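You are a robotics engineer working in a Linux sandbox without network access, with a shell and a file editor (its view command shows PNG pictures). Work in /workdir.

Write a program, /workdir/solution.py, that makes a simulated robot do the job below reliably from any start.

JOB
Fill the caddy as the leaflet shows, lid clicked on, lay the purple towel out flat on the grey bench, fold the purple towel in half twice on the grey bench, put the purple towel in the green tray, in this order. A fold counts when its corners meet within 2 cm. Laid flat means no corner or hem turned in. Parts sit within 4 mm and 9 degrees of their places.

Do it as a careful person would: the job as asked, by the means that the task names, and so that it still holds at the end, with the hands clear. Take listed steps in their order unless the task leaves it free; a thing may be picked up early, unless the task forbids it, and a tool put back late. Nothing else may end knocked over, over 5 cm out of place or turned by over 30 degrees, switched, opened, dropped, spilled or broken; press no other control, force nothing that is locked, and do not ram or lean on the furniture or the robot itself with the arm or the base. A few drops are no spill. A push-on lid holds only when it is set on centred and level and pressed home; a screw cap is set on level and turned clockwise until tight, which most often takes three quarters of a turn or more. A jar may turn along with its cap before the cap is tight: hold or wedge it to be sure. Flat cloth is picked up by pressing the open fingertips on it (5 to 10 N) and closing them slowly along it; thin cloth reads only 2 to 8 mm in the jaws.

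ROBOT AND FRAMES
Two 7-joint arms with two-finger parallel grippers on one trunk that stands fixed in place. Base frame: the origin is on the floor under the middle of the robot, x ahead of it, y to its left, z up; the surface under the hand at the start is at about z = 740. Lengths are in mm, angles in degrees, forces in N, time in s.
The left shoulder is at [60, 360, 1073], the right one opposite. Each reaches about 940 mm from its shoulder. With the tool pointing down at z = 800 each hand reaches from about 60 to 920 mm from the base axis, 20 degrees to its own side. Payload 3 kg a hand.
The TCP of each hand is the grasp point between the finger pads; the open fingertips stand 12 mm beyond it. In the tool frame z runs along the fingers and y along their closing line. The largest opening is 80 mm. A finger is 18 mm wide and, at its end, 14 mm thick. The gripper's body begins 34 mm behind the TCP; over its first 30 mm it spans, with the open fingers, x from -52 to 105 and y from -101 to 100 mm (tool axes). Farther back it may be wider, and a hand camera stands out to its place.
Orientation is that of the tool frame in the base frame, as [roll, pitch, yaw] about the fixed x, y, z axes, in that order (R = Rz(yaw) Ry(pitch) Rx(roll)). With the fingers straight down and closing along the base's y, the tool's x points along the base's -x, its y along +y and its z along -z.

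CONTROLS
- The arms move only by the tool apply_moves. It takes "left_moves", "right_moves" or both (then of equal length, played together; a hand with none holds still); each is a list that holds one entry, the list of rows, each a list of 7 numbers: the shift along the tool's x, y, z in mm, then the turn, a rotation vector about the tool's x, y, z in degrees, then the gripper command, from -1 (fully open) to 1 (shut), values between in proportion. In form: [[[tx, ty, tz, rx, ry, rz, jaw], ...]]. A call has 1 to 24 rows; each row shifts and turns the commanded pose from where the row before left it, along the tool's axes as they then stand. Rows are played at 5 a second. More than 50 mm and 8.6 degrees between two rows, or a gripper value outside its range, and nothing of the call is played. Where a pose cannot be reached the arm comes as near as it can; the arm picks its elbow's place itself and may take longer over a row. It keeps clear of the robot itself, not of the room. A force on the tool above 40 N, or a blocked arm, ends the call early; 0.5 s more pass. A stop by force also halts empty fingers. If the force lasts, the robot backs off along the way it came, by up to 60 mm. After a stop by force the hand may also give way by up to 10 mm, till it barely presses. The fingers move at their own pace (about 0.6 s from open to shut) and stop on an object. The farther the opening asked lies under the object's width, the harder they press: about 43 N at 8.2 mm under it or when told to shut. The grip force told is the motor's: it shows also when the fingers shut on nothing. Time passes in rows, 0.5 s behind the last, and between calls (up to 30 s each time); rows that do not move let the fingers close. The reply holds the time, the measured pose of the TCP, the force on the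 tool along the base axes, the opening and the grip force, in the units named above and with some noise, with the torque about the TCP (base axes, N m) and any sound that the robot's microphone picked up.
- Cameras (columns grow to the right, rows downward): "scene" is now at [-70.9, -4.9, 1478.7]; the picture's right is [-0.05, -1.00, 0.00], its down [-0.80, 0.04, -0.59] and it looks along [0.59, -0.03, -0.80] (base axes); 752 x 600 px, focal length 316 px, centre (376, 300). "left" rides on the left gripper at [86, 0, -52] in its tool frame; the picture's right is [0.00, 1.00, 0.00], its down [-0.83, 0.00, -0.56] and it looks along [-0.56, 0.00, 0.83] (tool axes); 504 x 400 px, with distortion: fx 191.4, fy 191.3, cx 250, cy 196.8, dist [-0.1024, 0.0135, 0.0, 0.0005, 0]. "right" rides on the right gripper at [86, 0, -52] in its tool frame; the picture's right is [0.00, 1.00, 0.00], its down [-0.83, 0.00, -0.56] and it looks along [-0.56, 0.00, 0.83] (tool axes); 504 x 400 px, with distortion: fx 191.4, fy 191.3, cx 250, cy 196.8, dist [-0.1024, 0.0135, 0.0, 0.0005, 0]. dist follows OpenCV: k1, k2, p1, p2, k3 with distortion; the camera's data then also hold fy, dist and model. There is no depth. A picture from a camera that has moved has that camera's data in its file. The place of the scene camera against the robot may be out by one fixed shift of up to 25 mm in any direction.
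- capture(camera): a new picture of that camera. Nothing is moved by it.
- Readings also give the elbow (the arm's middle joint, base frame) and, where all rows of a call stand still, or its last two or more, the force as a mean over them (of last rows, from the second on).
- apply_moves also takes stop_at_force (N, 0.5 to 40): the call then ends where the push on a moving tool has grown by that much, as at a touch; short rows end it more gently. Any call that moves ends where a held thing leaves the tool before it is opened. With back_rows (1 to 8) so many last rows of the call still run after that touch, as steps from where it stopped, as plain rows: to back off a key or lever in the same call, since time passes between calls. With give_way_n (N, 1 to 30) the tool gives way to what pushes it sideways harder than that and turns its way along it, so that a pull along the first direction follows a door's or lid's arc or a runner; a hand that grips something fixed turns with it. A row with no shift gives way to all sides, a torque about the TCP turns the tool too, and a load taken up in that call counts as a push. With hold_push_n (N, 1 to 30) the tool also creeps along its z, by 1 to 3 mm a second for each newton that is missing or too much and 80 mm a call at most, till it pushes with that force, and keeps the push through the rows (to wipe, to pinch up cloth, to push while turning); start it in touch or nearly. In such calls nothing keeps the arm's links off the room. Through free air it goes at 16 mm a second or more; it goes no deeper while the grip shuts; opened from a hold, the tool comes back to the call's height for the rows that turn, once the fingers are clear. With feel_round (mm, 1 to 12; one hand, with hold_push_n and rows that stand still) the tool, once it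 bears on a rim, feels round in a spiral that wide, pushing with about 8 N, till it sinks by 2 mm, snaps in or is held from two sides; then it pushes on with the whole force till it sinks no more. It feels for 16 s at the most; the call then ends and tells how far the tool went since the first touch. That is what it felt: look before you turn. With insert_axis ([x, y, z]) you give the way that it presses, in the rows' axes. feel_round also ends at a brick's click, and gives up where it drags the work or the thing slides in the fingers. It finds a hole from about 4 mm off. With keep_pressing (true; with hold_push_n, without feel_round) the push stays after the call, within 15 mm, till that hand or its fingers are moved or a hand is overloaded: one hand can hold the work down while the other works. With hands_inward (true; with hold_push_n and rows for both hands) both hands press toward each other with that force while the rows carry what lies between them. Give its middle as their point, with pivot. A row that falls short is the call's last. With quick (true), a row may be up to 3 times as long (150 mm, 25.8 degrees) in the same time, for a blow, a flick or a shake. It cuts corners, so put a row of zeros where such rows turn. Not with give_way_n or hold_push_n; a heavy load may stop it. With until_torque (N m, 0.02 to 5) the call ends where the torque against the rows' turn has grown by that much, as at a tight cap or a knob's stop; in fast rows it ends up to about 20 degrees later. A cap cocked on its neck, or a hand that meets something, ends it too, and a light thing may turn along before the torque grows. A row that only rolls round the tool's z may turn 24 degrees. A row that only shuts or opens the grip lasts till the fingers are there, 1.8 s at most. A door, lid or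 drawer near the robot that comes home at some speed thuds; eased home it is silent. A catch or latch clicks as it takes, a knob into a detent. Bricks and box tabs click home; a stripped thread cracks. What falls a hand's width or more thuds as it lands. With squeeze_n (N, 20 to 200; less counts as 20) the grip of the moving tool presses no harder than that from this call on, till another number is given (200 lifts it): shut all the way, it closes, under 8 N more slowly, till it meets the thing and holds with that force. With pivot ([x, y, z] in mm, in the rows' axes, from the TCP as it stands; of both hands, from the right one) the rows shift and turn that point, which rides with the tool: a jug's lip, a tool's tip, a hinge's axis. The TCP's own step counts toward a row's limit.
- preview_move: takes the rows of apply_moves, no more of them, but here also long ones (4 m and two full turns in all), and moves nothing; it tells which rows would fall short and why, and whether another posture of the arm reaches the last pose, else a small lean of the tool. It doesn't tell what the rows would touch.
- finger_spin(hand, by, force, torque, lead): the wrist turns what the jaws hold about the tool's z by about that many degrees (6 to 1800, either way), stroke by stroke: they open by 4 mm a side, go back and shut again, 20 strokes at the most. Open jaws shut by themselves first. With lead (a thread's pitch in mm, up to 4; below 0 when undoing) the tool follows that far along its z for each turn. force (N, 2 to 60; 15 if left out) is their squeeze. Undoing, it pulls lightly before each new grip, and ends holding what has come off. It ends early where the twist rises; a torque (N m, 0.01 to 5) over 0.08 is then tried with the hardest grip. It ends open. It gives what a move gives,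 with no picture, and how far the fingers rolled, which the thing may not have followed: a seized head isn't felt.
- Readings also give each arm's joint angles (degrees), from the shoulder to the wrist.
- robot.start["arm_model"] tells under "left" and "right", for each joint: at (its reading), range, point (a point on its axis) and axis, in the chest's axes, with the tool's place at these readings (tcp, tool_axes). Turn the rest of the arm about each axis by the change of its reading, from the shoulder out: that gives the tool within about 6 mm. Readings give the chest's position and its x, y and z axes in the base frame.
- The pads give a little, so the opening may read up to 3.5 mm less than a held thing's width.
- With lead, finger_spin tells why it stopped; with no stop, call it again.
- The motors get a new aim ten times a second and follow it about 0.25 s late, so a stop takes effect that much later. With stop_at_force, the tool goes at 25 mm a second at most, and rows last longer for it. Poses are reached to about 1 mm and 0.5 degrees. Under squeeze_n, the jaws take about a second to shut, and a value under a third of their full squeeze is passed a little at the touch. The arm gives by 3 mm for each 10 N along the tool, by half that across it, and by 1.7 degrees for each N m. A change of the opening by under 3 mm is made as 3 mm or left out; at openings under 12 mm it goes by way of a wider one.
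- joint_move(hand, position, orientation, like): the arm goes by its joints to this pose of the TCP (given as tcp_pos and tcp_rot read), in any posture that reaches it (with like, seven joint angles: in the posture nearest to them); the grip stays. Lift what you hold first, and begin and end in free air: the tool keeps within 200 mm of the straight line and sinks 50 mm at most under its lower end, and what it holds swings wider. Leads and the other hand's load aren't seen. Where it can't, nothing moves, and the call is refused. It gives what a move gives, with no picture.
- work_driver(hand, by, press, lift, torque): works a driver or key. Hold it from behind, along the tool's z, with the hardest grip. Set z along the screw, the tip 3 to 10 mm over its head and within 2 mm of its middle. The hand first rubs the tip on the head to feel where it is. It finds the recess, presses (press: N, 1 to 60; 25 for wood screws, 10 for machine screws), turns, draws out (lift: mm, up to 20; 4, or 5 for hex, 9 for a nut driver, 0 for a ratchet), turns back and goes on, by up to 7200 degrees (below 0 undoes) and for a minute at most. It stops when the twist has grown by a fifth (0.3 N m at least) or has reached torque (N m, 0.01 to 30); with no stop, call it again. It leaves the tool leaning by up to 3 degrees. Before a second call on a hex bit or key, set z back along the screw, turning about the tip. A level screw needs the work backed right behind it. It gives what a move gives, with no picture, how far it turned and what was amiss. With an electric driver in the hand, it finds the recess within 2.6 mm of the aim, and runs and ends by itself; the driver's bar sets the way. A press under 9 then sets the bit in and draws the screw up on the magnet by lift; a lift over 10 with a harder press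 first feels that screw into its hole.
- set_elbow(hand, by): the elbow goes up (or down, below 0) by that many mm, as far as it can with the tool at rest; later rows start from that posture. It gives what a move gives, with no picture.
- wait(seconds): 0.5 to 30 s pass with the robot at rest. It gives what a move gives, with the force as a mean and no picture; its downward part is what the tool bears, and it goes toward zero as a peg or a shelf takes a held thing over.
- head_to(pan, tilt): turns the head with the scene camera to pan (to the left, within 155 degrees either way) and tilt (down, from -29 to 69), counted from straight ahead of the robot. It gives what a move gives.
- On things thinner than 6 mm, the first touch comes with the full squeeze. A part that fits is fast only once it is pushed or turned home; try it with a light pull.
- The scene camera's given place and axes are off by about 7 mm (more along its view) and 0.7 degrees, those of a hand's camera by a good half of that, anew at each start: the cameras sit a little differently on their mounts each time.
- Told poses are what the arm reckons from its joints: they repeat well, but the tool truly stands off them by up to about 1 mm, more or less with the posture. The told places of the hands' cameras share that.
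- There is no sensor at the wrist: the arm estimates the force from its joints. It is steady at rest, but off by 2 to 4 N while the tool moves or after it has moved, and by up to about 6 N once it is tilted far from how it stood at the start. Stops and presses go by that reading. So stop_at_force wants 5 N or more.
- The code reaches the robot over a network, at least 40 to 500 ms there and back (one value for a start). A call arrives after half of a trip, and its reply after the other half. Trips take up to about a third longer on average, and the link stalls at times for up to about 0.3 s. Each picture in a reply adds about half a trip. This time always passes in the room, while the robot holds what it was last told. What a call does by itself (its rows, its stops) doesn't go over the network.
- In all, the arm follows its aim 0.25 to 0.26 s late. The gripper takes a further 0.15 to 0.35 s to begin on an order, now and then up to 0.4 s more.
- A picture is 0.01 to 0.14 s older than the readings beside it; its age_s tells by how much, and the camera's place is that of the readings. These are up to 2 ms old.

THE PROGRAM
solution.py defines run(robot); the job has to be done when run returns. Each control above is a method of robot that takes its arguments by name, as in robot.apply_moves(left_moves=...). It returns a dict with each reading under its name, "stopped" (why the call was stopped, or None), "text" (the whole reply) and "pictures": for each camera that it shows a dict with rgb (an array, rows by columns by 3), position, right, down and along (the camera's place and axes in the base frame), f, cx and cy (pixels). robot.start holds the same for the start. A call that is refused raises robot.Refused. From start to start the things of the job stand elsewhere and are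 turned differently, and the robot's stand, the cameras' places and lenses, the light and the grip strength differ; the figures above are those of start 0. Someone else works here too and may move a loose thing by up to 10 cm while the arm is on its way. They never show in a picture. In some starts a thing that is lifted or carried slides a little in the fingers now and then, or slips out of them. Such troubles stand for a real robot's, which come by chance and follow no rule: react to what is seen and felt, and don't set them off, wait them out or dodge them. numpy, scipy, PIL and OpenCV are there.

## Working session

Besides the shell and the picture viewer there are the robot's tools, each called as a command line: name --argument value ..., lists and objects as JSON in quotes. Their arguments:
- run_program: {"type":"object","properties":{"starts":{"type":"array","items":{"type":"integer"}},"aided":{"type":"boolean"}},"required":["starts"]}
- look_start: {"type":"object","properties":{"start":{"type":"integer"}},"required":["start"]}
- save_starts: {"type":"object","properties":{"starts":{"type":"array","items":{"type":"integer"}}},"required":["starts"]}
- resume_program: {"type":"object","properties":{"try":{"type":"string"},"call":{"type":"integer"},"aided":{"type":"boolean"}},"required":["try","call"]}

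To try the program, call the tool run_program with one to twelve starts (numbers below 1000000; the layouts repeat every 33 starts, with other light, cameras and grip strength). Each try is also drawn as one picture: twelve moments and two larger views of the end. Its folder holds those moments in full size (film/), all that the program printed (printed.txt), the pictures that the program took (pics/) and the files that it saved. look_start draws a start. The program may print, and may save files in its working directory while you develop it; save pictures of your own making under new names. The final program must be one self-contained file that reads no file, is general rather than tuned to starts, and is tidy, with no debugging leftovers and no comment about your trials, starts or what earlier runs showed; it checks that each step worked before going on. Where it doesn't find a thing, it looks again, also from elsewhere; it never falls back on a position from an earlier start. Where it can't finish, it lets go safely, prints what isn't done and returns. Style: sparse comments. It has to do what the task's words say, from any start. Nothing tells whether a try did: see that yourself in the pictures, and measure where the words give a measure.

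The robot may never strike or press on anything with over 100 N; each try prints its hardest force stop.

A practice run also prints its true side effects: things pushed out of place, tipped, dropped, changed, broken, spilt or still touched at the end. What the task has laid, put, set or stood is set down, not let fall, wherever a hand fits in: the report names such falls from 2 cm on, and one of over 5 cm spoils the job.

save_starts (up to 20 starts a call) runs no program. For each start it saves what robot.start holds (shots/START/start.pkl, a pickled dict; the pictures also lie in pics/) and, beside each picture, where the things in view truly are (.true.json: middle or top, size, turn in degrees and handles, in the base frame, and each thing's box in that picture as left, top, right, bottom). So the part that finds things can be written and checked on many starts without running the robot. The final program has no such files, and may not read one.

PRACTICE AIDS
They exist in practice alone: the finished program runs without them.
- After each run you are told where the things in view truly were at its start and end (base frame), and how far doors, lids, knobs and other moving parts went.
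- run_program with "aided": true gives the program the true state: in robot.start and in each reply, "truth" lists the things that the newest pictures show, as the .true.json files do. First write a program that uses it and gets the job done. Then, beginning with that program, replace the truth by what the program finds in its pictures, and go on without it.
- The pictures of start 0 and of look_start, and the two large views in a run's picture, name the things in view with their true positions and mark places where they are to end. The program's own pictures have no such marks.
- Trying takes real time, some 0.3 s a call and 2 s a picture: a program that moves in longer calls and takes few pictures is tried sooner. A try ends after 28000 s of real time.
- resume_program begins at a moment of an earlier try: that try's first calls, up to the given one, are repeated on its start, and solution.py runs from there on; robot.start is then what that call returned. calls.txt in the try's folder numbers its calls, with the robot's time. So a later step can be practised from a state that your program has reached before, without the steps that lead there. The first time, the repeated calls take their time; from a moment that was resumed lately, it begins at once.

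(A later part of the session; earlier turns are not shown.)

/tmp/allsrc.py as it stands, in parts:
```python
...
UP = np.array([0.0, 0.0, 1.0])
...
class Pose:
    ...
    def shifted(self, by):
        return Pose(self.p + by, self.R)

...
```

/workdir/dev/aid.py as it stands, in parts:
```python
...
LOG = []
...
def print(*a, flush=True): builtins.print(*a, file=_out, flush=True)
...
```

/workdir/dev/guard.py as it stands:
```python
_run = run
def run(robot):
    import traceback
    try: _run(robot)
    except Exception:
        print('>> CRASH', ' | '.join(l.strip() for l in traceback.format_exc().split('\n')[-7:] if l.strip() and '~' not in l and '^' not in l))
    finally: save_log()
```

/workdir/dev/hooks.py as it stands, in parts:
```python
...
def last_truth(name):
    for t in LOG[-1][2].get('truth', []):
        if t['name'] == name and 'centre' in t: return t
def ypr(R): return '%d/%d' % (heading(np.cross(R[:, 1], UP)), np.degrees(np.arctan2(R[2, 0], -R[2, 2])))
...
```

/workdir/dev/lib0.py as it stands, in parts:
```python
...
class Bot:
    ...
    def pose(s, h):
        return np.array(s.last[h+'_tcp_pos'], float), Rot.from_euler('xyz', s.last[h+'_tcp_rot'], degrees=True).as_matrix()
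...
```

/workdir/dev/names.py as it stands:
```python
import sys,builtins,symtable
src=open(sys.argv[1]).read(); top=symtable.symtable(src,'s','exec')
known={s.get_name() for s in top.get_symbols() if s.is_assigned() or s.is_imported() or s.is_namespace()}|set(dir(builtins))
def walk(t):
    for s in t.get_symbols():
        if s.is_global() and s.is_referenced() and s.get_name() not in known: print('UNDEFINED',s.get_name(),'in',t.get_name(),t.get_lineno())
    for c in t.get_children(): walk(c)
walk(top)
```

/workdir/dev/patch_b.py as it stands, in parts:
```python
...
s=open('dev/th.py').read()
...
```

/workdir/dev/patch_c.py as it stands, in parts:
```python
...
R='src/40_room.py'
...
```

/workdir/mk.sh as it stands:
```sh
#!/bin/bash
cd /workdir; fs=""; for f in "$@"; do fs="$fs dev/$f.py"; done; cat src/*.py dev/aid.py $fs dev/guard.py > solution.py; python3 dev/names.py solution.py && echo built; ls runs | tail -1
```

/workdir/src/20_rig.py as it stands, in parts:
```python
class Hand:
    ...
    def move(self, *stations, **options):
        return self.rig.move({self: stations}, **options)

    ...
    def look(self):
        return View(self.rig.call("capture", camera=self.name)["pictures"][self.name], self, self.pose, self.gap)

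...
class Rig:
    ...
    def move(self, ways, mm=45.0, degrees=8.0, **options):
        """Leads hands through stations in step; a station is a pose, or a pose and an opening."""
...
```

```bash
cd /workdir; for s in 519; do sed -n '/^#60 /,/^#125 /p' runs/097_start$s/out.txt | sed 's/real [0-9]*//; s/ apply//' | cut -c1-210; done
```

```text
#60 lid let_go  t=79.2  | r p[536.2, -180.2, 833.5] f[0, -1, -1] gap 53.1 gf 0 q[-2, 20, 21, 135, -16, 27, 48] e-337 
#61 lid close_look  t=80.8  | r p[605.9, -199.1, 884.3] f[-1, 0, 0] gap 53.1 gf 0 q[-7, 25, 23, 114, -5, 53, 34] e-353 
   caddy True [ 0.   0.2  0.1 -0.   0.1  0.2]
#63 lid close_look  t=82.6  | r p[535.2, -154.1, 831.1] f[0, 1, 1] gap 53.1 gf 0 q[-4, 26, 26, 123, -8, 47, 27] e-337 
   caddy True [ 0.3  0.  -0.2 -0.1 -0.2 -0.1]
>> CLOSE lid True 0.78 err [0.7 1.3 0.4] tilt 0.3/0 true miss [ 0.   1.  -0.2]
#65 overlook  t=84.6  | r p[429.7, -241.5, 925.6] f[0, 1, 0] gap 53.1 gf 0 q[-12, -4, 28, 144, 8, 59, 10] e-333 
   caddy True [-0.8  0.3  0.   0.   0.3 -0. ]
#67 block close_look  t=87.6  | r p[352.8, -422.9, 824.3] f[0, -1, 2] gap 53.1 gf 0 q[-26, -2, 16, 167, -44, 28, -34] e-368 
>> CLOSE block True 0.81 err [ 0.2  0.8 -0.3] tilt 0.0/0 yaw -0.1 true miss [-210. -166.  -24.]
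>> PLAN block inf None
>> PLAN block 51 ('99/52', '59/52', 70, array([ 0.,  0., 30.]))
#69 block pick_up  t=89.3  | r p[352.7, -422.4, 824.2] f[1, -1, 1] gap 80.0 gf 0 q[-26, -2, 16, 167, -44, 28, -34] e-368 
#70 block pick_up  t=90.8  | r p[391.0, -430.4, 845.1] f[-2, 1, 1] gap 80.0 gf 0 q[-24, -2, 16, 161, -37, 32, -41] e-367 
   REFUSED joint_move it found no way there; nothing moved
#71 block pick_up  t=92.1  | r p[391.3, -430.1, 890.3] f[-1, -1, 1] gap 80.0 gf 0 q[-26, -12, 20, 162, -24, 38, -52] e-338 
#72 block pick_up joint  t=94.2  | r p[373.7, -465.5, 894.3] f[-2, -1, 0] gap 80.0 gf 0 q[5, -11, -5, 167, -81, 53, -30] e-364 
#73 block pick_up  t=95.9  | r p[327.8, -478.2, 792.7] f[-2, -5, 11] gap 80.0 gf 0 q[2, 10, -7, 166, -102, 48, -4] e-365 
   measure 2 0.78 [-0.8  0.5  0.1] tilt 0.1
   measure 1 0.85 [-1.2  0.9 -0.2] tilt 0.1
#75 block pick_up  t=97.0  | r p[327.7, -478.3, 792.9] f[-2, -5, 14] gap 80.0 gf 0 q[2, 10, -7, 166, -101, 48, -4] e-364 
#76 block pick_up  t=97.9  | r p[328.0, -477.9, 792.4] f[-2, -7, 18] gap 80.0 gf 0 q[2, 10, -7, 166, -102, 48, -4] e-364 
#77 block pick_up  t=98.7  | r p[328.2, -477.3, 792.5] f[-3, -9, 22] gap 80.0 gf 0 q[2, 10, -6, 166, -101, 48, -4] e-363 
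#78 block pick_up  t=99.6  | r p[328.3, -477.2, 792.8] f[-3, -10, 25] gap 80.0 gf 0 q[3, 10, -6, 166, -101, 48, -4] e-363 
#79 block pick_up {'stop_at_force': 8} t=100.7 STOP | r p[328.9, -477.4, 785.5] f[-1, -4, 2] gap 80.0 gf 0 q[2, 11, -7, 166, -104, 46, -2] e-366 
   ! the right wrist leant on something, up to 40 N
   ! stopped in row 1 (right hand): the arm was blocked (hand on something outside)
#80 block pick_up  t=101.7  | r p[327.3, -480.8, 790.3] f[-2, -9, 3] gap 80.0 gf 0 q[3, 11, -6, 166, -101, 50, -3] e-362 
   ! the right wrist leant on something, up to 8 N
>> MISSED block
#81 block close_look  t=104.1  | r p[372.8, -465.2, 851.1] f[-1, -1, 0] gap 80.0 gf 0 q[5, 0, -4, 164, -86, 53, -20] e-358 
   ! the right wrist leant on something, up to 8 N
#82 block close_look joint  t=106.1  | r p[393.3, -428.9, 852.2] f[-1, 0, 0] gap 80.0 gf 0 q[2, -3, -9, 161, -37, 34, -41] e-372 
#83 block close_look  t=107.1  | r p[353.2, -420.7, 827.9] f[-1, -1, 1] gap 80.0 gf 0 q[0, -3, -9, 167, -44, 29, -34] e-373 
>> CLOSE block True 0.81 err [-0.2  1.2 -0.3] tilt 0.0/0 yaw -0.2 true miss [-211. -169.  -24.]
>> PLAN block inf None
>> PLAN block 51 ('99/52', '59/52', 70, array([ 0.,  0., 30.]))
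#85 block pick_up  t=108.4  | r p[353.6, -420.8, 827.5] f[-1, -1, 1] gap 80.0 gf 0 q[0, -3, -9, 167, -44, 29, -34] e-373 
#86 block pick_up  t=110.1  | r p[393.0, -429.2, 848.9] f[-1, 0, 1] gap 80.0 gf 0 q[1, -3, -9, 161, -37, 34, -40] e-372 
#87 block pick_up joint  t=112.3  | r p[379.5, -447.1, 854.2] f[0, 0, 0] gap 80.0 gf 0 q[-39, -4, 35, 163, -61, 40, -30] e-350 
   REFUSED joint_move it found no way there; nothing moved
#88 block pick_up  t=113.6  | r p[388.3, -449.1, 868.3] f[0, 0, 0] gap 80.0 gf 0 q[-38, -7, 35, 162, -57, 40, -35] e-341 
#89 block pick_up joint  t=116.5  | r p[373.6, -465.1, 868.4] f[1, 0, 1] gap 80.0 gf 0 q[32, -6, -32, 166, -85, 54, -24] e-377 
#90 block pick_up  t=118.0  | r p[328.1, -478.2, 791.3] f[-2, -5, 4] gap 80.0 gf 0 q[30, 13, -31, 166, -99, 44, -2] e-329 
   ! the right wrist leant on something, up to 10 N
   measure 2 0.82 [-0.7  0.1 -0. ] tilt 0.1
   measure 1 0.87 [-1.   0.2 -0.1] tilt 0.0
#92 block pick_up  t=119.1  | r p[327.0, -478.6, 791.2] f[1, -5, 2] gap 80.0 gf 0 q[30, 13, -31, 166, -98, 44, -3] e-329 
   ! the right wrist leant on something, up to 13 N
#93 block pick_up  t=119.9  | r p[328.4, -477.5, 791.3] f[-2, -7, 2] gap 80.0 gf 0 q[30, 13, -31, 166, -99, 44, -2] e-327 
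   ! the right wrist leant on something, up to 9 N
#94 block pick_up  t=120.8  | r p[328.5, -478.0, 791.7] f[-1, -7, 4] gap 80.0 gf 0 q[30, 13, -31, 166, -98, 45, -3] e-326 
   ! the right wrist leant on something, up to 10 N
#95 block pick_up  t=121.6  | r p[328.0, -478.1, 791.3] f[-2, -7, 3] gap 80.0 gf 0 q[30, 13, -31, 166, -99, 44, -3] e-327 
   ! the right wrist leant on something, up to 10 N
#96 block pick_up {'stop_at_force': 8} t=122.8 STOP | r p[328.5, -477.7, 788.5] f[0, -3, 0] gap 80.0 gf 0 q[29, 13, -31, 166, -101, 43, -1] e-328 
   ! the right wrist leant on something, up to 36 N
   ! stopped in row 1 (right hand): the force on the tool changed by as much as was asked
#97 block pick_up  t=123.6  | r p[327.5, -478.6, 791.7] f[0, -6, 1] gap 80.0 gf 0 q[30, 13, -31, 166, -97, 45, -3] e-327 
   ! the right wrist leant on something, up to 9 N
>> MISSED block
#98 block close_look  t=126.0  | r p[373.8, -463.3, 851.5] f[0, -2, -2] gap 80.0 gf 0 q[31, 0, -30, 164, -86, 52, -20] e-358 
   ! the right wrist leant on something, up to 5 N
#99 block close_look joint  t=128.0  | r p[392.4, -428.5, 851.8] f[0, 0, -1] gap 80.0 gf 0 q[8, -3, -16, 161, -38, 34, -40] e-374 
#100 block close_look  t=129.1  | r p[353.1, -420.7, 827.8] f[-1, 0, 0] gap 80.0 gf 0 q[7, -3, -16, 167, -45, 29, -33] e-374 
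>> CLOSE block True 0.81 err [-0.1  1.2 -0.2] tilt 0.0/0 yaw 0.0 true miss [-211. -170.  -24.]
>> PLAN block inf None
>> PLAN block 51 ('100/52', '59/52', 70, array([ 0.,  0., 30.]))
#102 block pick_up  t=130.3  | r p[352.8, -420.8, 828.2] f[0, -1, 0] gap 80.0 gf 0 q[7, -3, -16, 167, -45, 29, -33] e-374 
#103 block pick_up  t=131.8  | r p[393.0, -428.5, 849.4] f[-1, 0, 0] gap 80.0 gf 0 q[8, -3, -16, 161, -38, 34, -40] e-372 
#104 block pick_up joint  t=134.0  | r p[380.5, -446.7, 854.9] f[1, 0, 1] gap 80.0 gf 0 q[-36, -4, 32, 162, -61, 40, -30] e-352 
   REFUSED joint_move it found no way there; nothing moved
#105 block pick_up  t=135.2  | r p[388.8, -448.9, 867.8] f[0, 1, 0] gap 80.0 gf 0 q[-35, -6, 32, 162, -58, 40, -34] e-345 
#106 block pick_up joint  t=138.0  | r p[373.4, -464.8, 868.5] f[0, 0, -1] gap 80.0 gf 0 q[30, -6, -30, 166, -86, 54, -24] e-377 
#107 block pick_up  t=139.5  | r p[329.1, -478.4, 791.0] f[-3, -6, 3] gap 80.0 gf 0 q[28, 13, -30, 166, -100, 44, -2] e-331 
   ! the right wrist leant on something, up to 12 N
   measure 2 0.84 [-0.4  0.2  0.1] tilt 0.1
   measure 1 0.88 [-0.5  0.4 -0.1] tilt 0.1
#109 block pick_up  t=140.7  | r p[327.8, -477.8, 791.4] f[1, -5, 2] gap 80.0 gf 0 q[28, 13, -30, 166, -98, 45, -3] e-329 
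   ! the right wrist leant on something, up to 15 N
#110 block pick_up {'stop_at_force': 8} t=141.8 STOP | r p[327.8, -478.6, 790.2] f[0, -3, 1] gap 80.0 gf 0 q[31, 13, -32, 166, -99, 44, -2] e-326 
   ! the right wrist leant on something, up to 29 N
   ! stopped in row 1 (right hand): the force on the tool changed by as much as was asked
#111 block pick_up  t=142.6  | r p[327.7, -477.9, 791.0] f[-1, -7, 1] gap 80.0 gf 0 q[31, 13, -32, 166, -98, 45, -3] e-323 
   ! the right wrist leant on something, up to 9 N
>> MISSED block
#112 block close_look  t=145.1  | r p[372.7, -462.5, 850.7] f[0, 0, -1] gap 80.0 gf 0 q[32, 0, -31, 164, -86, 52, -20] e-358 
   ! the right wrist leant on something, up to 8 N
#113 block close_look joint  t=147.0  | r p[392.8, -428.7, 852.1] f[-1, -1, 0] gap 80.0 gf 0 q[12, -4, -20, 161, -38, 34, -40] e-375 
#114 block close_look  t=148.1  | r p[352.8, -420.3, 827.9] f[0, 1, 2] gap 80.0 gf 0 q[11, -3, -20, 167, -46, 30, -33] e-375 
>> CLOSE block True 0.80 err [-0.1  1.2 -0.1] tilt 0.0/0 yaw -0.1 true miss [-211. -170.  -24.]
>> PLAN block inf None
>> PLAN block 51 ('99/52', '59/52', 70, array([ 0.,  0., 30.]))
#116 block pick_up  t=149.4  | r p[352.9, -420.3, 827.8] f[0, 0, 1] gap 80.0 gf 0 q[11, -3, -20, 167, -45, 30, -33] e-375 
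#117 block pick_up  t=150.9  | r p[393.1, -428.7, 849.2] f[0, -1, 1] gap 80.0 gf 0 q[12, -3, -20, 161, -38, 34, -40] e-373 
#118 block pick_up joint  t=153.2  | r p[380.9, -446.4, 855.5] f[1, 1, -1] gap 80.0 gf 0 q[-36, -4, 32, 163, -62, 40, -30] e-350 
   REFUSED joint_move it found no way there; nothing moved
#119 block pick_up  t=154.6  | r p[388.7, -448.2, 868.5] f[-1, 0, -1] gap 80.0 gf 0 q[-36, -7, 32, 162, -58, 40, -34] e-343 
#120 block pick_up joint  t=157.3  | r p[373.4, -464.7, 868.4] f[0, 0, 0] gap 80.0 gf 0 q[32, -6, -32, 166, -86, 54, -24] e-376 
#121 block pick_up  t=159.9 STOP | r p[326.4, -475.3, 805.9] f[0, 0, -1] gap 80.0 gf 0 q[31, 8, -32, 168, -97, 47, -5] e-339 
   ! the right wrist leant on something, up to 33 N
   ! stopped in row 4 (right hand): the arm was blocked (hand on something outside)
   measure 2 0.82 [-0.2  0.1  0. ] tilt 0.0
   measure 1 0.84 [-0.3  0.3 -0.1] tilt 0.0
#123 block pick_up  t=161.0  | r p[327.0, -477.1, 797.1] f[-1, 1, 2] gap 80.0 gf 0 q[31, 11, -32, 166, -98, 45, -4] e-332 
#124 block pick_up  t=161.8  | r p[327.8, -477.7, 793.6] f[-1, 1, 2] gap 80.0 gf 0 q[30, 12, -32, 166, -98, 45, -3] e-328 
#125 block pick_up  t=162.7  | r p[328.8, -477.3, 792.4] f[-3, -6, 4] gap 80.0 gf 0 q[30, 13, -32, 166, -100, 44, -2] e-328 
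```

```bash
cd /workdir; for s in 522 524; do echo == $s; sed -n '/^#1[0-9] /,/^#7[5-9] /p' runs/097_start$s/out.txt | grep -E 'lid|MOUNT|caddy|!|INHAND|NOTE' | sed 's/real [0-9]*//; s/ apply//; s/ q\[.*//' | cut -c1-260 | head -48; done; diff <(awk '{print $1,$4}' runs/096_start522/calls.txt | head -70) <(awk '{print $1,$4}' runs/097_start522/calls.txt | head -70) | head -8;  diff <(awk '{print $1,$4}' runs/096_start524/calls.txt | head -70) <(awk '{print $1,$4}' runs/097_start524/calls.txt | head -70) | head -8
```

```text
== 522
>> MOUNT [ 2.1  3.1 -0.1 -0.2 -0.4  0.2] [ 559.3 -351.8  748.2]
   caddy True [ 0.   0.2 -0.4  0.   0.1  0. ]
   caddy True [ 1.4  0.3  0.3 -0.1 -0.4 -0.3]
>> INHAND jar 0.20/0.25 foot [0. 0. 0.] turn [0. 0. 0.]
   caddy True [-1.  -1.3 -0.1 -0.   0.3  0.2]
   caddy True [ 0.8  0.9  0.1 -0.1 -0.3 -0.1]
   caddy True [-1.8  0.   0.   0.2  0.3 -0. ]
#38 lid close_look  t=49.6  | r p[462.2, -312.9, 841.4] f[0, 0, 0] gap 50.9 gf 0
>> CLOSE lid True 0.93 err [1.8 0.8 0.6] tilt 0.0/0 true miss [-150.   -32.   -45.2]
>> PLAN lid 11 ('89/21', '0/21', 42, array([ 0. ,  0. , 16.5]))
#40 lid pick_up  t=51.4  | r p[462.2, -312.9, 841.5] f[0, 0, 0] gap 53.8 gf 0
#41 lid pick_up  t=54.8  | r p[389.7, -311.7, 787.1] f[1, 2, 0] gap 53.8 gf 0
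#43 lid pick_up {'stop_at_force': 8} t=56.6  | r p[389.6, -312.2, 764.4] f[1, 1, 0] gap 53.8 gf 0
#44 lid pick_up  t=58.5  | r p[389.5, -312.2, 764.5] f[1, 1, 0] gap 40.6 gf 33
#45 lid pick_up  t=59.5  | r p[389.3, -312.3, 786.1] f[2, 1, -1] gap 40.6 gf 33
#46 lid carry  t=62.8  | r p[537.6, -278.8, 824.0] f[-1, 2, 1] gap 40.6 gf 33
   caddy True [ 1.3 -0.2 -0.4 -0.1 -0.2  0. ]
>> INHAND lid 0.53/0.71 foot [-0.3  0.9 -0.2] turn [-0.1  0.  -1. ]
#48 lid put_in  t=63.9  | r p[538.2, -280.1, 821.5] f[0, 3, 1] gap 40.6 gf 34
#49 lid put_in {'stop_at_force': 6} t=66.4 STOP | r p[538.3, -279.8, 810.7] f[0, 1, 2] gap 40.6 gf 33
   ! stopped in row 9 (right hand): the force on the tool changed by as much as was asked
>> LOW lower_in lid put_in True tries 1 [0.2 0.1 2.2]
#50 press_lid {'hold_push_n': 28, 'insert_axis': [-0.3697467572738292, 0.004864904539146407, 0.9291198352146579]} t=69.4  | r p[540.4, -279.9, 809.3] f[-6, 0, 27] gap 40.6 gf 33
   ! heard: snap
#51 lid let_go  t=71.2  | r p[541.6, -279.6, 806.8] f[0, 2, 0] gap 52.8 gf 0
#52 lid let_go  t=72.2  | r p[541.4, -280.0, 837.4] f[1, 2, -1] gap 52.8 gf 0
#53 lid close_look  t=73.6  | r p[613.2, -279.7, 905.5] f[0, 2, 0] gap 52.8 gf 0
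   caddy True [ 0.1 -0.4  0.4  0.1  0.2  0. ]
#55 lid close_look  t=75.4  | r p[539.0, -253.9, 832.1] f[0, 0, 0] gap 52.8 gf 0
   caddy True [ 0.3  0.9  0.1 -0.1 -0.2 -0.1]
>> CLOSE lid True 0.80 err [1.9 0.7 0.6] tilt 0.3/0 true miss [ 1.   1.  -0.2]
   caddy True [-1.1  0.  -0.1  0.1  0.2  0.2]
   caddy True [ 0.  -0.8  0.4  0.  -0.2  0.1]
>> INHAND block 0.49/0.79 foot [-0.2  0.8  0.8] turn [-0.1 -0.6  0.2]
== 524
>> MOUNT [ 1.7 -2.7 -2.2  0.3 -0.1  0.2] [ 557.4 -301.8  747.9]
   caddy True [-0.3 -0.1 -0.3 -0.1 -0.  -0.1]
   caddy True [ 1.4 -0.1  0.3  0.  -0.3 -0.3]
>> INHAND jar 0.19/0.27 foot [0. 0. 0.] turn [0. 0. 0.]
   ! stopped in row 6 (right hand): the force on the tool changed by as much as was asked
   ! stopped in row 7 (right hand): the force on the tool changed by as much as was asked
   ! stopped in row 4 (right hand): the force on the tool changed by as much as was asked
   ! stopped in row 10 (right hand): the force on the tool changed by as much as was asked
>> NOTE lower_in jar put_in True tries 4 [2.4 0.5 1.2]
   caddy True [-1.  -0.  -0.   0.   0.2  0.4]
   caddy True [ 0.2  0.3  0.  -0.1 -0.2 -0.1]
   caddy True [-0.9 -0.6 -0.2  0.   0.3 -0.1]
#54 lid close_look  t=68.1  | r p[459.7, -262.3, 799.8] f[0, 0, 2] gap 50.8 gf 0
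>> CLOSE lid True 0.91 err [-0.1  0.9  0.4] tilt 0.0/0 true miss [-150.   -32.   -45.2]
>> PLAN lid 6 ('-91/0', '0/0', 42, array([ 0.,  0., 14.]))
#56 lid pick_up  t=69.9  | r p[459.6, -262.4, 799.8] f[0, 0, 1] gap 54.0 gf 0
#57 lid pick_up  t=73.8  | r p[386.9, -261.5, 783.8] f[0, 1, 1] gap 54.0 gf 0
#59 lid pick_up  t=75.0  | r p[388.2, -262.5, 785.1] f[-1, 1, 0] gap 54.0 gf 0
#60 lid pick_up {'stop_at_force': 8} t=76.6  | r p[387.1, -261.7, 762.1] f[-1, 1, 1] gap 54.0 gf 0
#61 lid pick_up  t=77.5  | r p[388.4, -262.1, 762.1] f[-1, 1, 0] gap 54.0 gf 0
#62 lid pick_up  t=79.4  | r p[388.3, -262.1, 762.0] f[-1, 1, 0] gap 40.7 gf 29
#63 lid pick_up  t=80.5  | r p[387.2, -261.9, 783.9] f[0, 1, -2] gap 40.7 gf 29
#64 lid carry  t=83.7  | r p[535.6, -230.7, 821.9] f[-1, 0, -1] gap 40.7 gf 29
   caddy True [ 1.5  0.3  0.   0.1 -0.3 -0.3]
>> INHAND lid 0.56/0.56 foot [0. 0. 0.] turn [-0. -0. -0.]
#66 lid put_in  t=85.0  | r p[537.1, -230.0, 820.9] f[-1, 0, -1] gap 40.7 gf 28
#67 lid put_in  t=85.8  | r p[537.4, -230.1, 819.3] f[-1, 0, 0] gap 40.7 gf 29
#68 lid put_in  t=86.7  | r p[536.6, -229.1, 819.7] f[0, 0, -1] gap 40.7 gf 28
#69 lid put_in  t=87.5  | r p[537.5, -228.8, 819.3] f[-1, 0, -1] gap 40.7 gf 29
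#70 lid put_in  t=88.4  | r p[537.9, -230.1, 819.4] f[0, 0, -1] gap 40.7 gf 29
#71 lid put_in {'stop_at_force': 6} t=91.1 STOP | r p[537.1, -229.8, 808.5] f[0, 0, 0] gap 40.7 gf 29
   ! stopped in row 9 (right hand): the force on the tool changed by as much as was asked
>> LOW lower_in lid put_in True tries 1 [ 0.2 -0.5  1.8]
#72 press_lid {'hold_push_n': 28, 'insert_axis': [0.003490651415223732, 0.0017453177327606498, 0.9999923845803573]} t=94.2  | r p[539.4, -229.4, 806.6] f[-6, -2, 28] gap 40.7 gf 29
   ! heard: snap
#73 lid let_go  t=96.0  | r p[537.0, -229.5, 803.2] f[1, 0, -1] gap 52.7 gf 0
#74 lid let_go  t=97.1  | r p[536.7, -230.0, 833.7] f[0, 1, -2] gap 52.7 gf 0
#75 lid close_look  t=98.5  | r p[607.7, -230.7, 858.9] f[-2, 0, 0] gap 52.7 gf 0
20,21c20,21
< 20 capture
< 21 apply_moves
---
> 20 apply_moves
> 21 capture
23c23
< 23 capture
29c29
< 29 capture
---
> 29 apply_moves
31c31
< 31 apply_moves
---
> 31 capture
```

```bash
cd /workdir; cat > dev/lp.py <<'E'
def run(robot):
    print('START', [l for l in robot.start['text'].split('\n') if not l.startswith('left')])
    rig = Rig(robot); hand = rig.right; hand.opening = 0.0
    def show(n):
        v = hand.look(); cv2.imwrite('v_%s.png' % n, cv2.resize(LOG[-1][2]['pictures']['right']['rgb'][..., ::-1], None, fx=1.5, fy=1.5))
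        print(n, hand.pose.p, ypr(hand.pose.R), [(k, {a: b for a, b in (last_truth(k) or {}).items() if a in ('centre', 'tilt', 'yaw')}) for k in ('hand cream jar', 'cream jar lid', 'wooden caddy')])
    show('a')
    way = (hand.aim.R.T @ -UP).tolist()
    hand.move(*[hand.aim] * 12, hold_push_n=28, insert_axis=way); show('b')
    hand.move(hand.pose.shifted(UP))
    hand.move(*[hand.aim] * 4, hold_push_n=28, feel_round=4, insert_axis=way); show('c')
E
./mk.sh lp
```

```text
UNDEFINED ypr in show 1843
UNDEFINED last_truth in show 1843
built
097_start524
```

resume_program --try "096_start522" --call 57 --aided true

```text
start 522: the program ran to its end; ended at 72 s after 1 calls; force stops 0; side effects: ct lid is still touched; picture: runs/098_start522/film.png
truly, at the start (base frame, mm): hand cream jar middle [418.0, -259.0, 765.0], turned 179.0 degrees; nail oil bottle middle [453.0, -348.0, 781.0], turned -90.0 degrees; sanding block middle [323.0, -285.0, 760.0], turned -90.0 degrees; nail file middle [316.0, -375.0, 805.0], turned -90.0 degrees; cuticle stick middle [317.0, -412.0, 805.0], turned -90.0 degrees; dotting pen middle [318.0, -452.0, 806.0], turned -90.0 degrees; dusting brush middle [367.0, -401.0, 787.0], turned 69.0 degrees; cream jar lid middle [388.0, -313.0, 754.0], turned -90.0 degrees; purple towel middle [444.0, -52.0, 754.0], its own corners [[460.0, -40.0, 743.0], [557.0, -128.0, 746.0], [390.0, -209.0, 743.0], [326.0, 46.0, 743.0]], 48% lying open; grey bench top [648.0, -48.0, 740.0], turned -90.0 degrees; green tray top [430.0, 278.0, 744.0], turned -89.0 degrees; caddy leaflet middle [783.0, -108.0, 873.0], turned -93.0 degrees; wooden caddy middle [558.0, -353.0, 762.0], turned -90.0 degrees; caddy work board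 middle [453.0, -353.0, 755.0], turned -90.0 degrees; laundry bin middle [817.0, -471.0, 770.0], turned -77.0 degrees; green tray middle [430.0, 278.0, 749.0], turned -89.0 degrees
truly, at the end (base frame, mm): hand cream jar middle [537.0, -281.0, 782.0], turned 124.0 degrees; nail oil bottle middle [453.0, -348.0, 781.0], turned -90.0 degrees; sanding block middle [323.0, -285.0, 760.0], turned -90.0 degrees; nail file middle [316.0, -375.0, 805.0], turned -90.0 degrees; cuticle stick middle [317.0, -412.0, 805.0], turned -90.0 degrees; dotting pen middle [318.0, -452.0, 806.0], turned -90.0 degrees; dusting brush middle [367.0, -401.0, 787.0], turned 69.0 degrees; cream jar lid middle [537.0, -281.0, 799.0], turned -180.0 degrees; purple towel middle [444.0, -52.0, 754.0], its own corners [[460.0, -40.0, 743.0], [557.0, -128.0, 746.0], [390.0, -209.0, 743.0], [326.0, 46.0, 743.0]], 48% lying open; grey bench top [648.0, -48.0, 740.0], turned -90.0 degrees; green tray top [430.0, 278.0, 744.0], turned -89.0 degrees; wooden caddy middle [558.0, -353.0, 762.0], turned -90.0 degrees; caddy work board middle [453.0, -353.0, 755.0], turned -90.0 degrees; caddy leaflet middle [783.0, -108.0, 873.0], turned -93.0 degrees; green tray middle [430.0, 278.0, 749.0], turned -89.0 degrees; laundry bin middle [817.0, -471.0, 770.0], turned -77.0 degrees
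```

resume_program --try "096_start524" --call 64 --aided true

```text
start 524: the program ran to its end; ended at 89 s after 1 calls; force stops 0; side effects: ct lid is still touched; picture: runs/099_start524/film.png
truly, at the start (base frame, mm): hand cream jar middle [467.0, -212.0, 765.0], turned 164.0 degrees; nail oil bottle middle [478.0, -355.0, 781.0], turned 103.0 degrees; sanding block middle [299.0, -250.0, 760.0], turned -40.0 degrees; nail file middle [316.0, -325.0, 805.0], turned -90.0 degrees; cuticle stick middle [317.0, -362.0, 805.0], turned -90.0 degrees; dotting pen middle [318.0, -402.0, 806.0], turned -90.0 degrees; dusting brush middle [420.0, -347.0, 787.0], turned 30.0 degrees; cream jar lid middle [388.0, -263.0, 754.0], turned -90.0 degrees; purple towel middle [444.0, -2.0, 754.0], its own corners [[460.0, 10.0, 743.0], [557.0, -78.0, 746.0], [390.0, -159.0, 743.0], [326.0, 96.0, 743.0]], 48% lying open; grey bench top [648.0, 2.0, 740.0], turned -90.0 degrees; green tray top [525.0, 277.0, 744.0], turned -92.0 degrees; wooden caddy middle [558.0, -303.0, 762.0], turned -90.0 degrees; caddy work board middle [453.0, -303.0, 755.0], turned -90.0 degrees; laundry bin middle [773.0, -434.0, 770.0], turned -88.0 degrees; green tray middle [525.0, 277.0, 749.0], turned -92.0 degrees
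truly, at the end (base frame, mm): hand cream jar middle [554.0, -237.0, 794.0], turned 118.0 degrees; nail oil bottle middle [480.0, -355.0, 781.0], turned 102.0 degrees; sanding block middle [302.0, -249.0, 760.0], turned -40.0 degrees; nail file middle [318.0, -324.0, 805.0], turned -90.0 degrees; cuticle stick middle [319.0, -361.0, 805.0], turned -90.0 degrees; dotting pen middle [320.0, -401.0, 806.0], turned -90.0 degrees; dusting brush middle [422.0, -347.0, 787.0], turned 30.0 degrees; cream jar lid middle [547.0, -232.0, 813.0], turned -17.0 degrees; purple towel middle [444.0, -2.0, 754.0], its own corners [[460.0, 10.0, 743.0], [557.0, -78.0, 746.0], [390.0, -159.0, 743.0], [326.0, 96.0, 743.0]], 48% lying open; grey bench top [648.0, 2.0, 740.0], turned -90.0 degrees; green tray top [525.0, 277.0, 744.0], turned -92.0 degrees; wooden caddy middle [564.0, -303.0, 762.0], turned -92.0 degrees; caddy work board middle [455.0, -303.0, 755.0], turned -90.0 degrees; caddy leaflet middle [820.0, -77.0, 873.0], turned -76.0 degrees; laundry bin middle [773.0, -434.0, 770.0], turned -88.0 degrees; green tray middle [525.0, 277.0, 749.0], turned -92.0 degrees
```

```bash
cd /workdir; for d in runs/098* runs/099*; do echo $d; cut -c1-700 $d/out.txt; done
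```

```text
runs/098_start522
START ['t: 72.1', 'right_tcp_pos: [538.1, -280.4, 810.2]', 'right_tcp_rot: [-179.4, -21.7, 179.2]', 'right_wrist_force: [1.6, 2.6, 0.2]', 'right_wrist_torque: [-0.2, -0.14, 0.13]', 'right_finger_gap: 40.6', 'right_grasp_force: 33.2', 'right_joint angles: [-9.1, 26.8, 17.5, 123.5, -6.5, 52.6, 13.7]', 'right_elbow: [273.8, -369.0, 1318.9]', "right joints allow a turn about the tool's z of: [150.0, -250.0]", 'chest position: [0.1, -0.0, 1072.9]', 'chest axes: [[1.0, 0.0, 0.0], [0.0, 1.0, 0.0], [0.0, 0.0, 1.0]]', 'heard: snap', "stopped in row 9 (right hand): the force on the tool changed by as much as was asked; the commanded pose now lies on the row's line, as far along as the tool got"]
>> CRASH show('a') | File "solution.py", line 1845, in show | print(n, hand.pose.p, ypr(hand.pose.R), [(k, {a: b for a, b in (last_truth(k) or {}).items() if a in ('centre', 'tilt', 'yaw')}) for k in ('hand cream jar', 'cream jar lid', 'wooden caddy')]) | NameError: name 'ypr' is not defined
runs/099_start524
START ['t: 88.9', 'right_tcp_pos: [547.2, -231.3, 823.0]', 'right_tcp_rot: [179.4, 16.5, 131.9]', 'right_wrist_force: [1.2, 1.4, 1.3]', 'right_wrist_torque: [-0.18, 0.0, -0.11]', 'right_finger_gap: 40.9', 'right_grasp_force: 28.7', 'right_joint angles: [17.6, 18.7, -3.4, 138.1, -42.2, 19.9, 102.0]', 'right_elbow: [231.9, -310.9, 1346.0]', "right joints allow a turn about the tool's z of: [90.0, -330.0]", 'chest position: [0.1, 0.0, 1073.2]', 'chest axes: [[1.0, 0.0, 0.0], [0.0, 1.0, 0.0], [0.0, 0.0, 1.0]]']
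>> CRASH show('a') | File "solution.py", line 1845, in show | print(n, hand.pose.p, ypr(hand.pose.R), [(k, {a: b for a, b in (last_truth(k) or {}).items() if a in ('centre', 'tilt', 'yaw')}) for k in ('hand cream jar', 'cream jar lid', 'wooden caddy')]) | NameError: name 'ypr' is not defined
```

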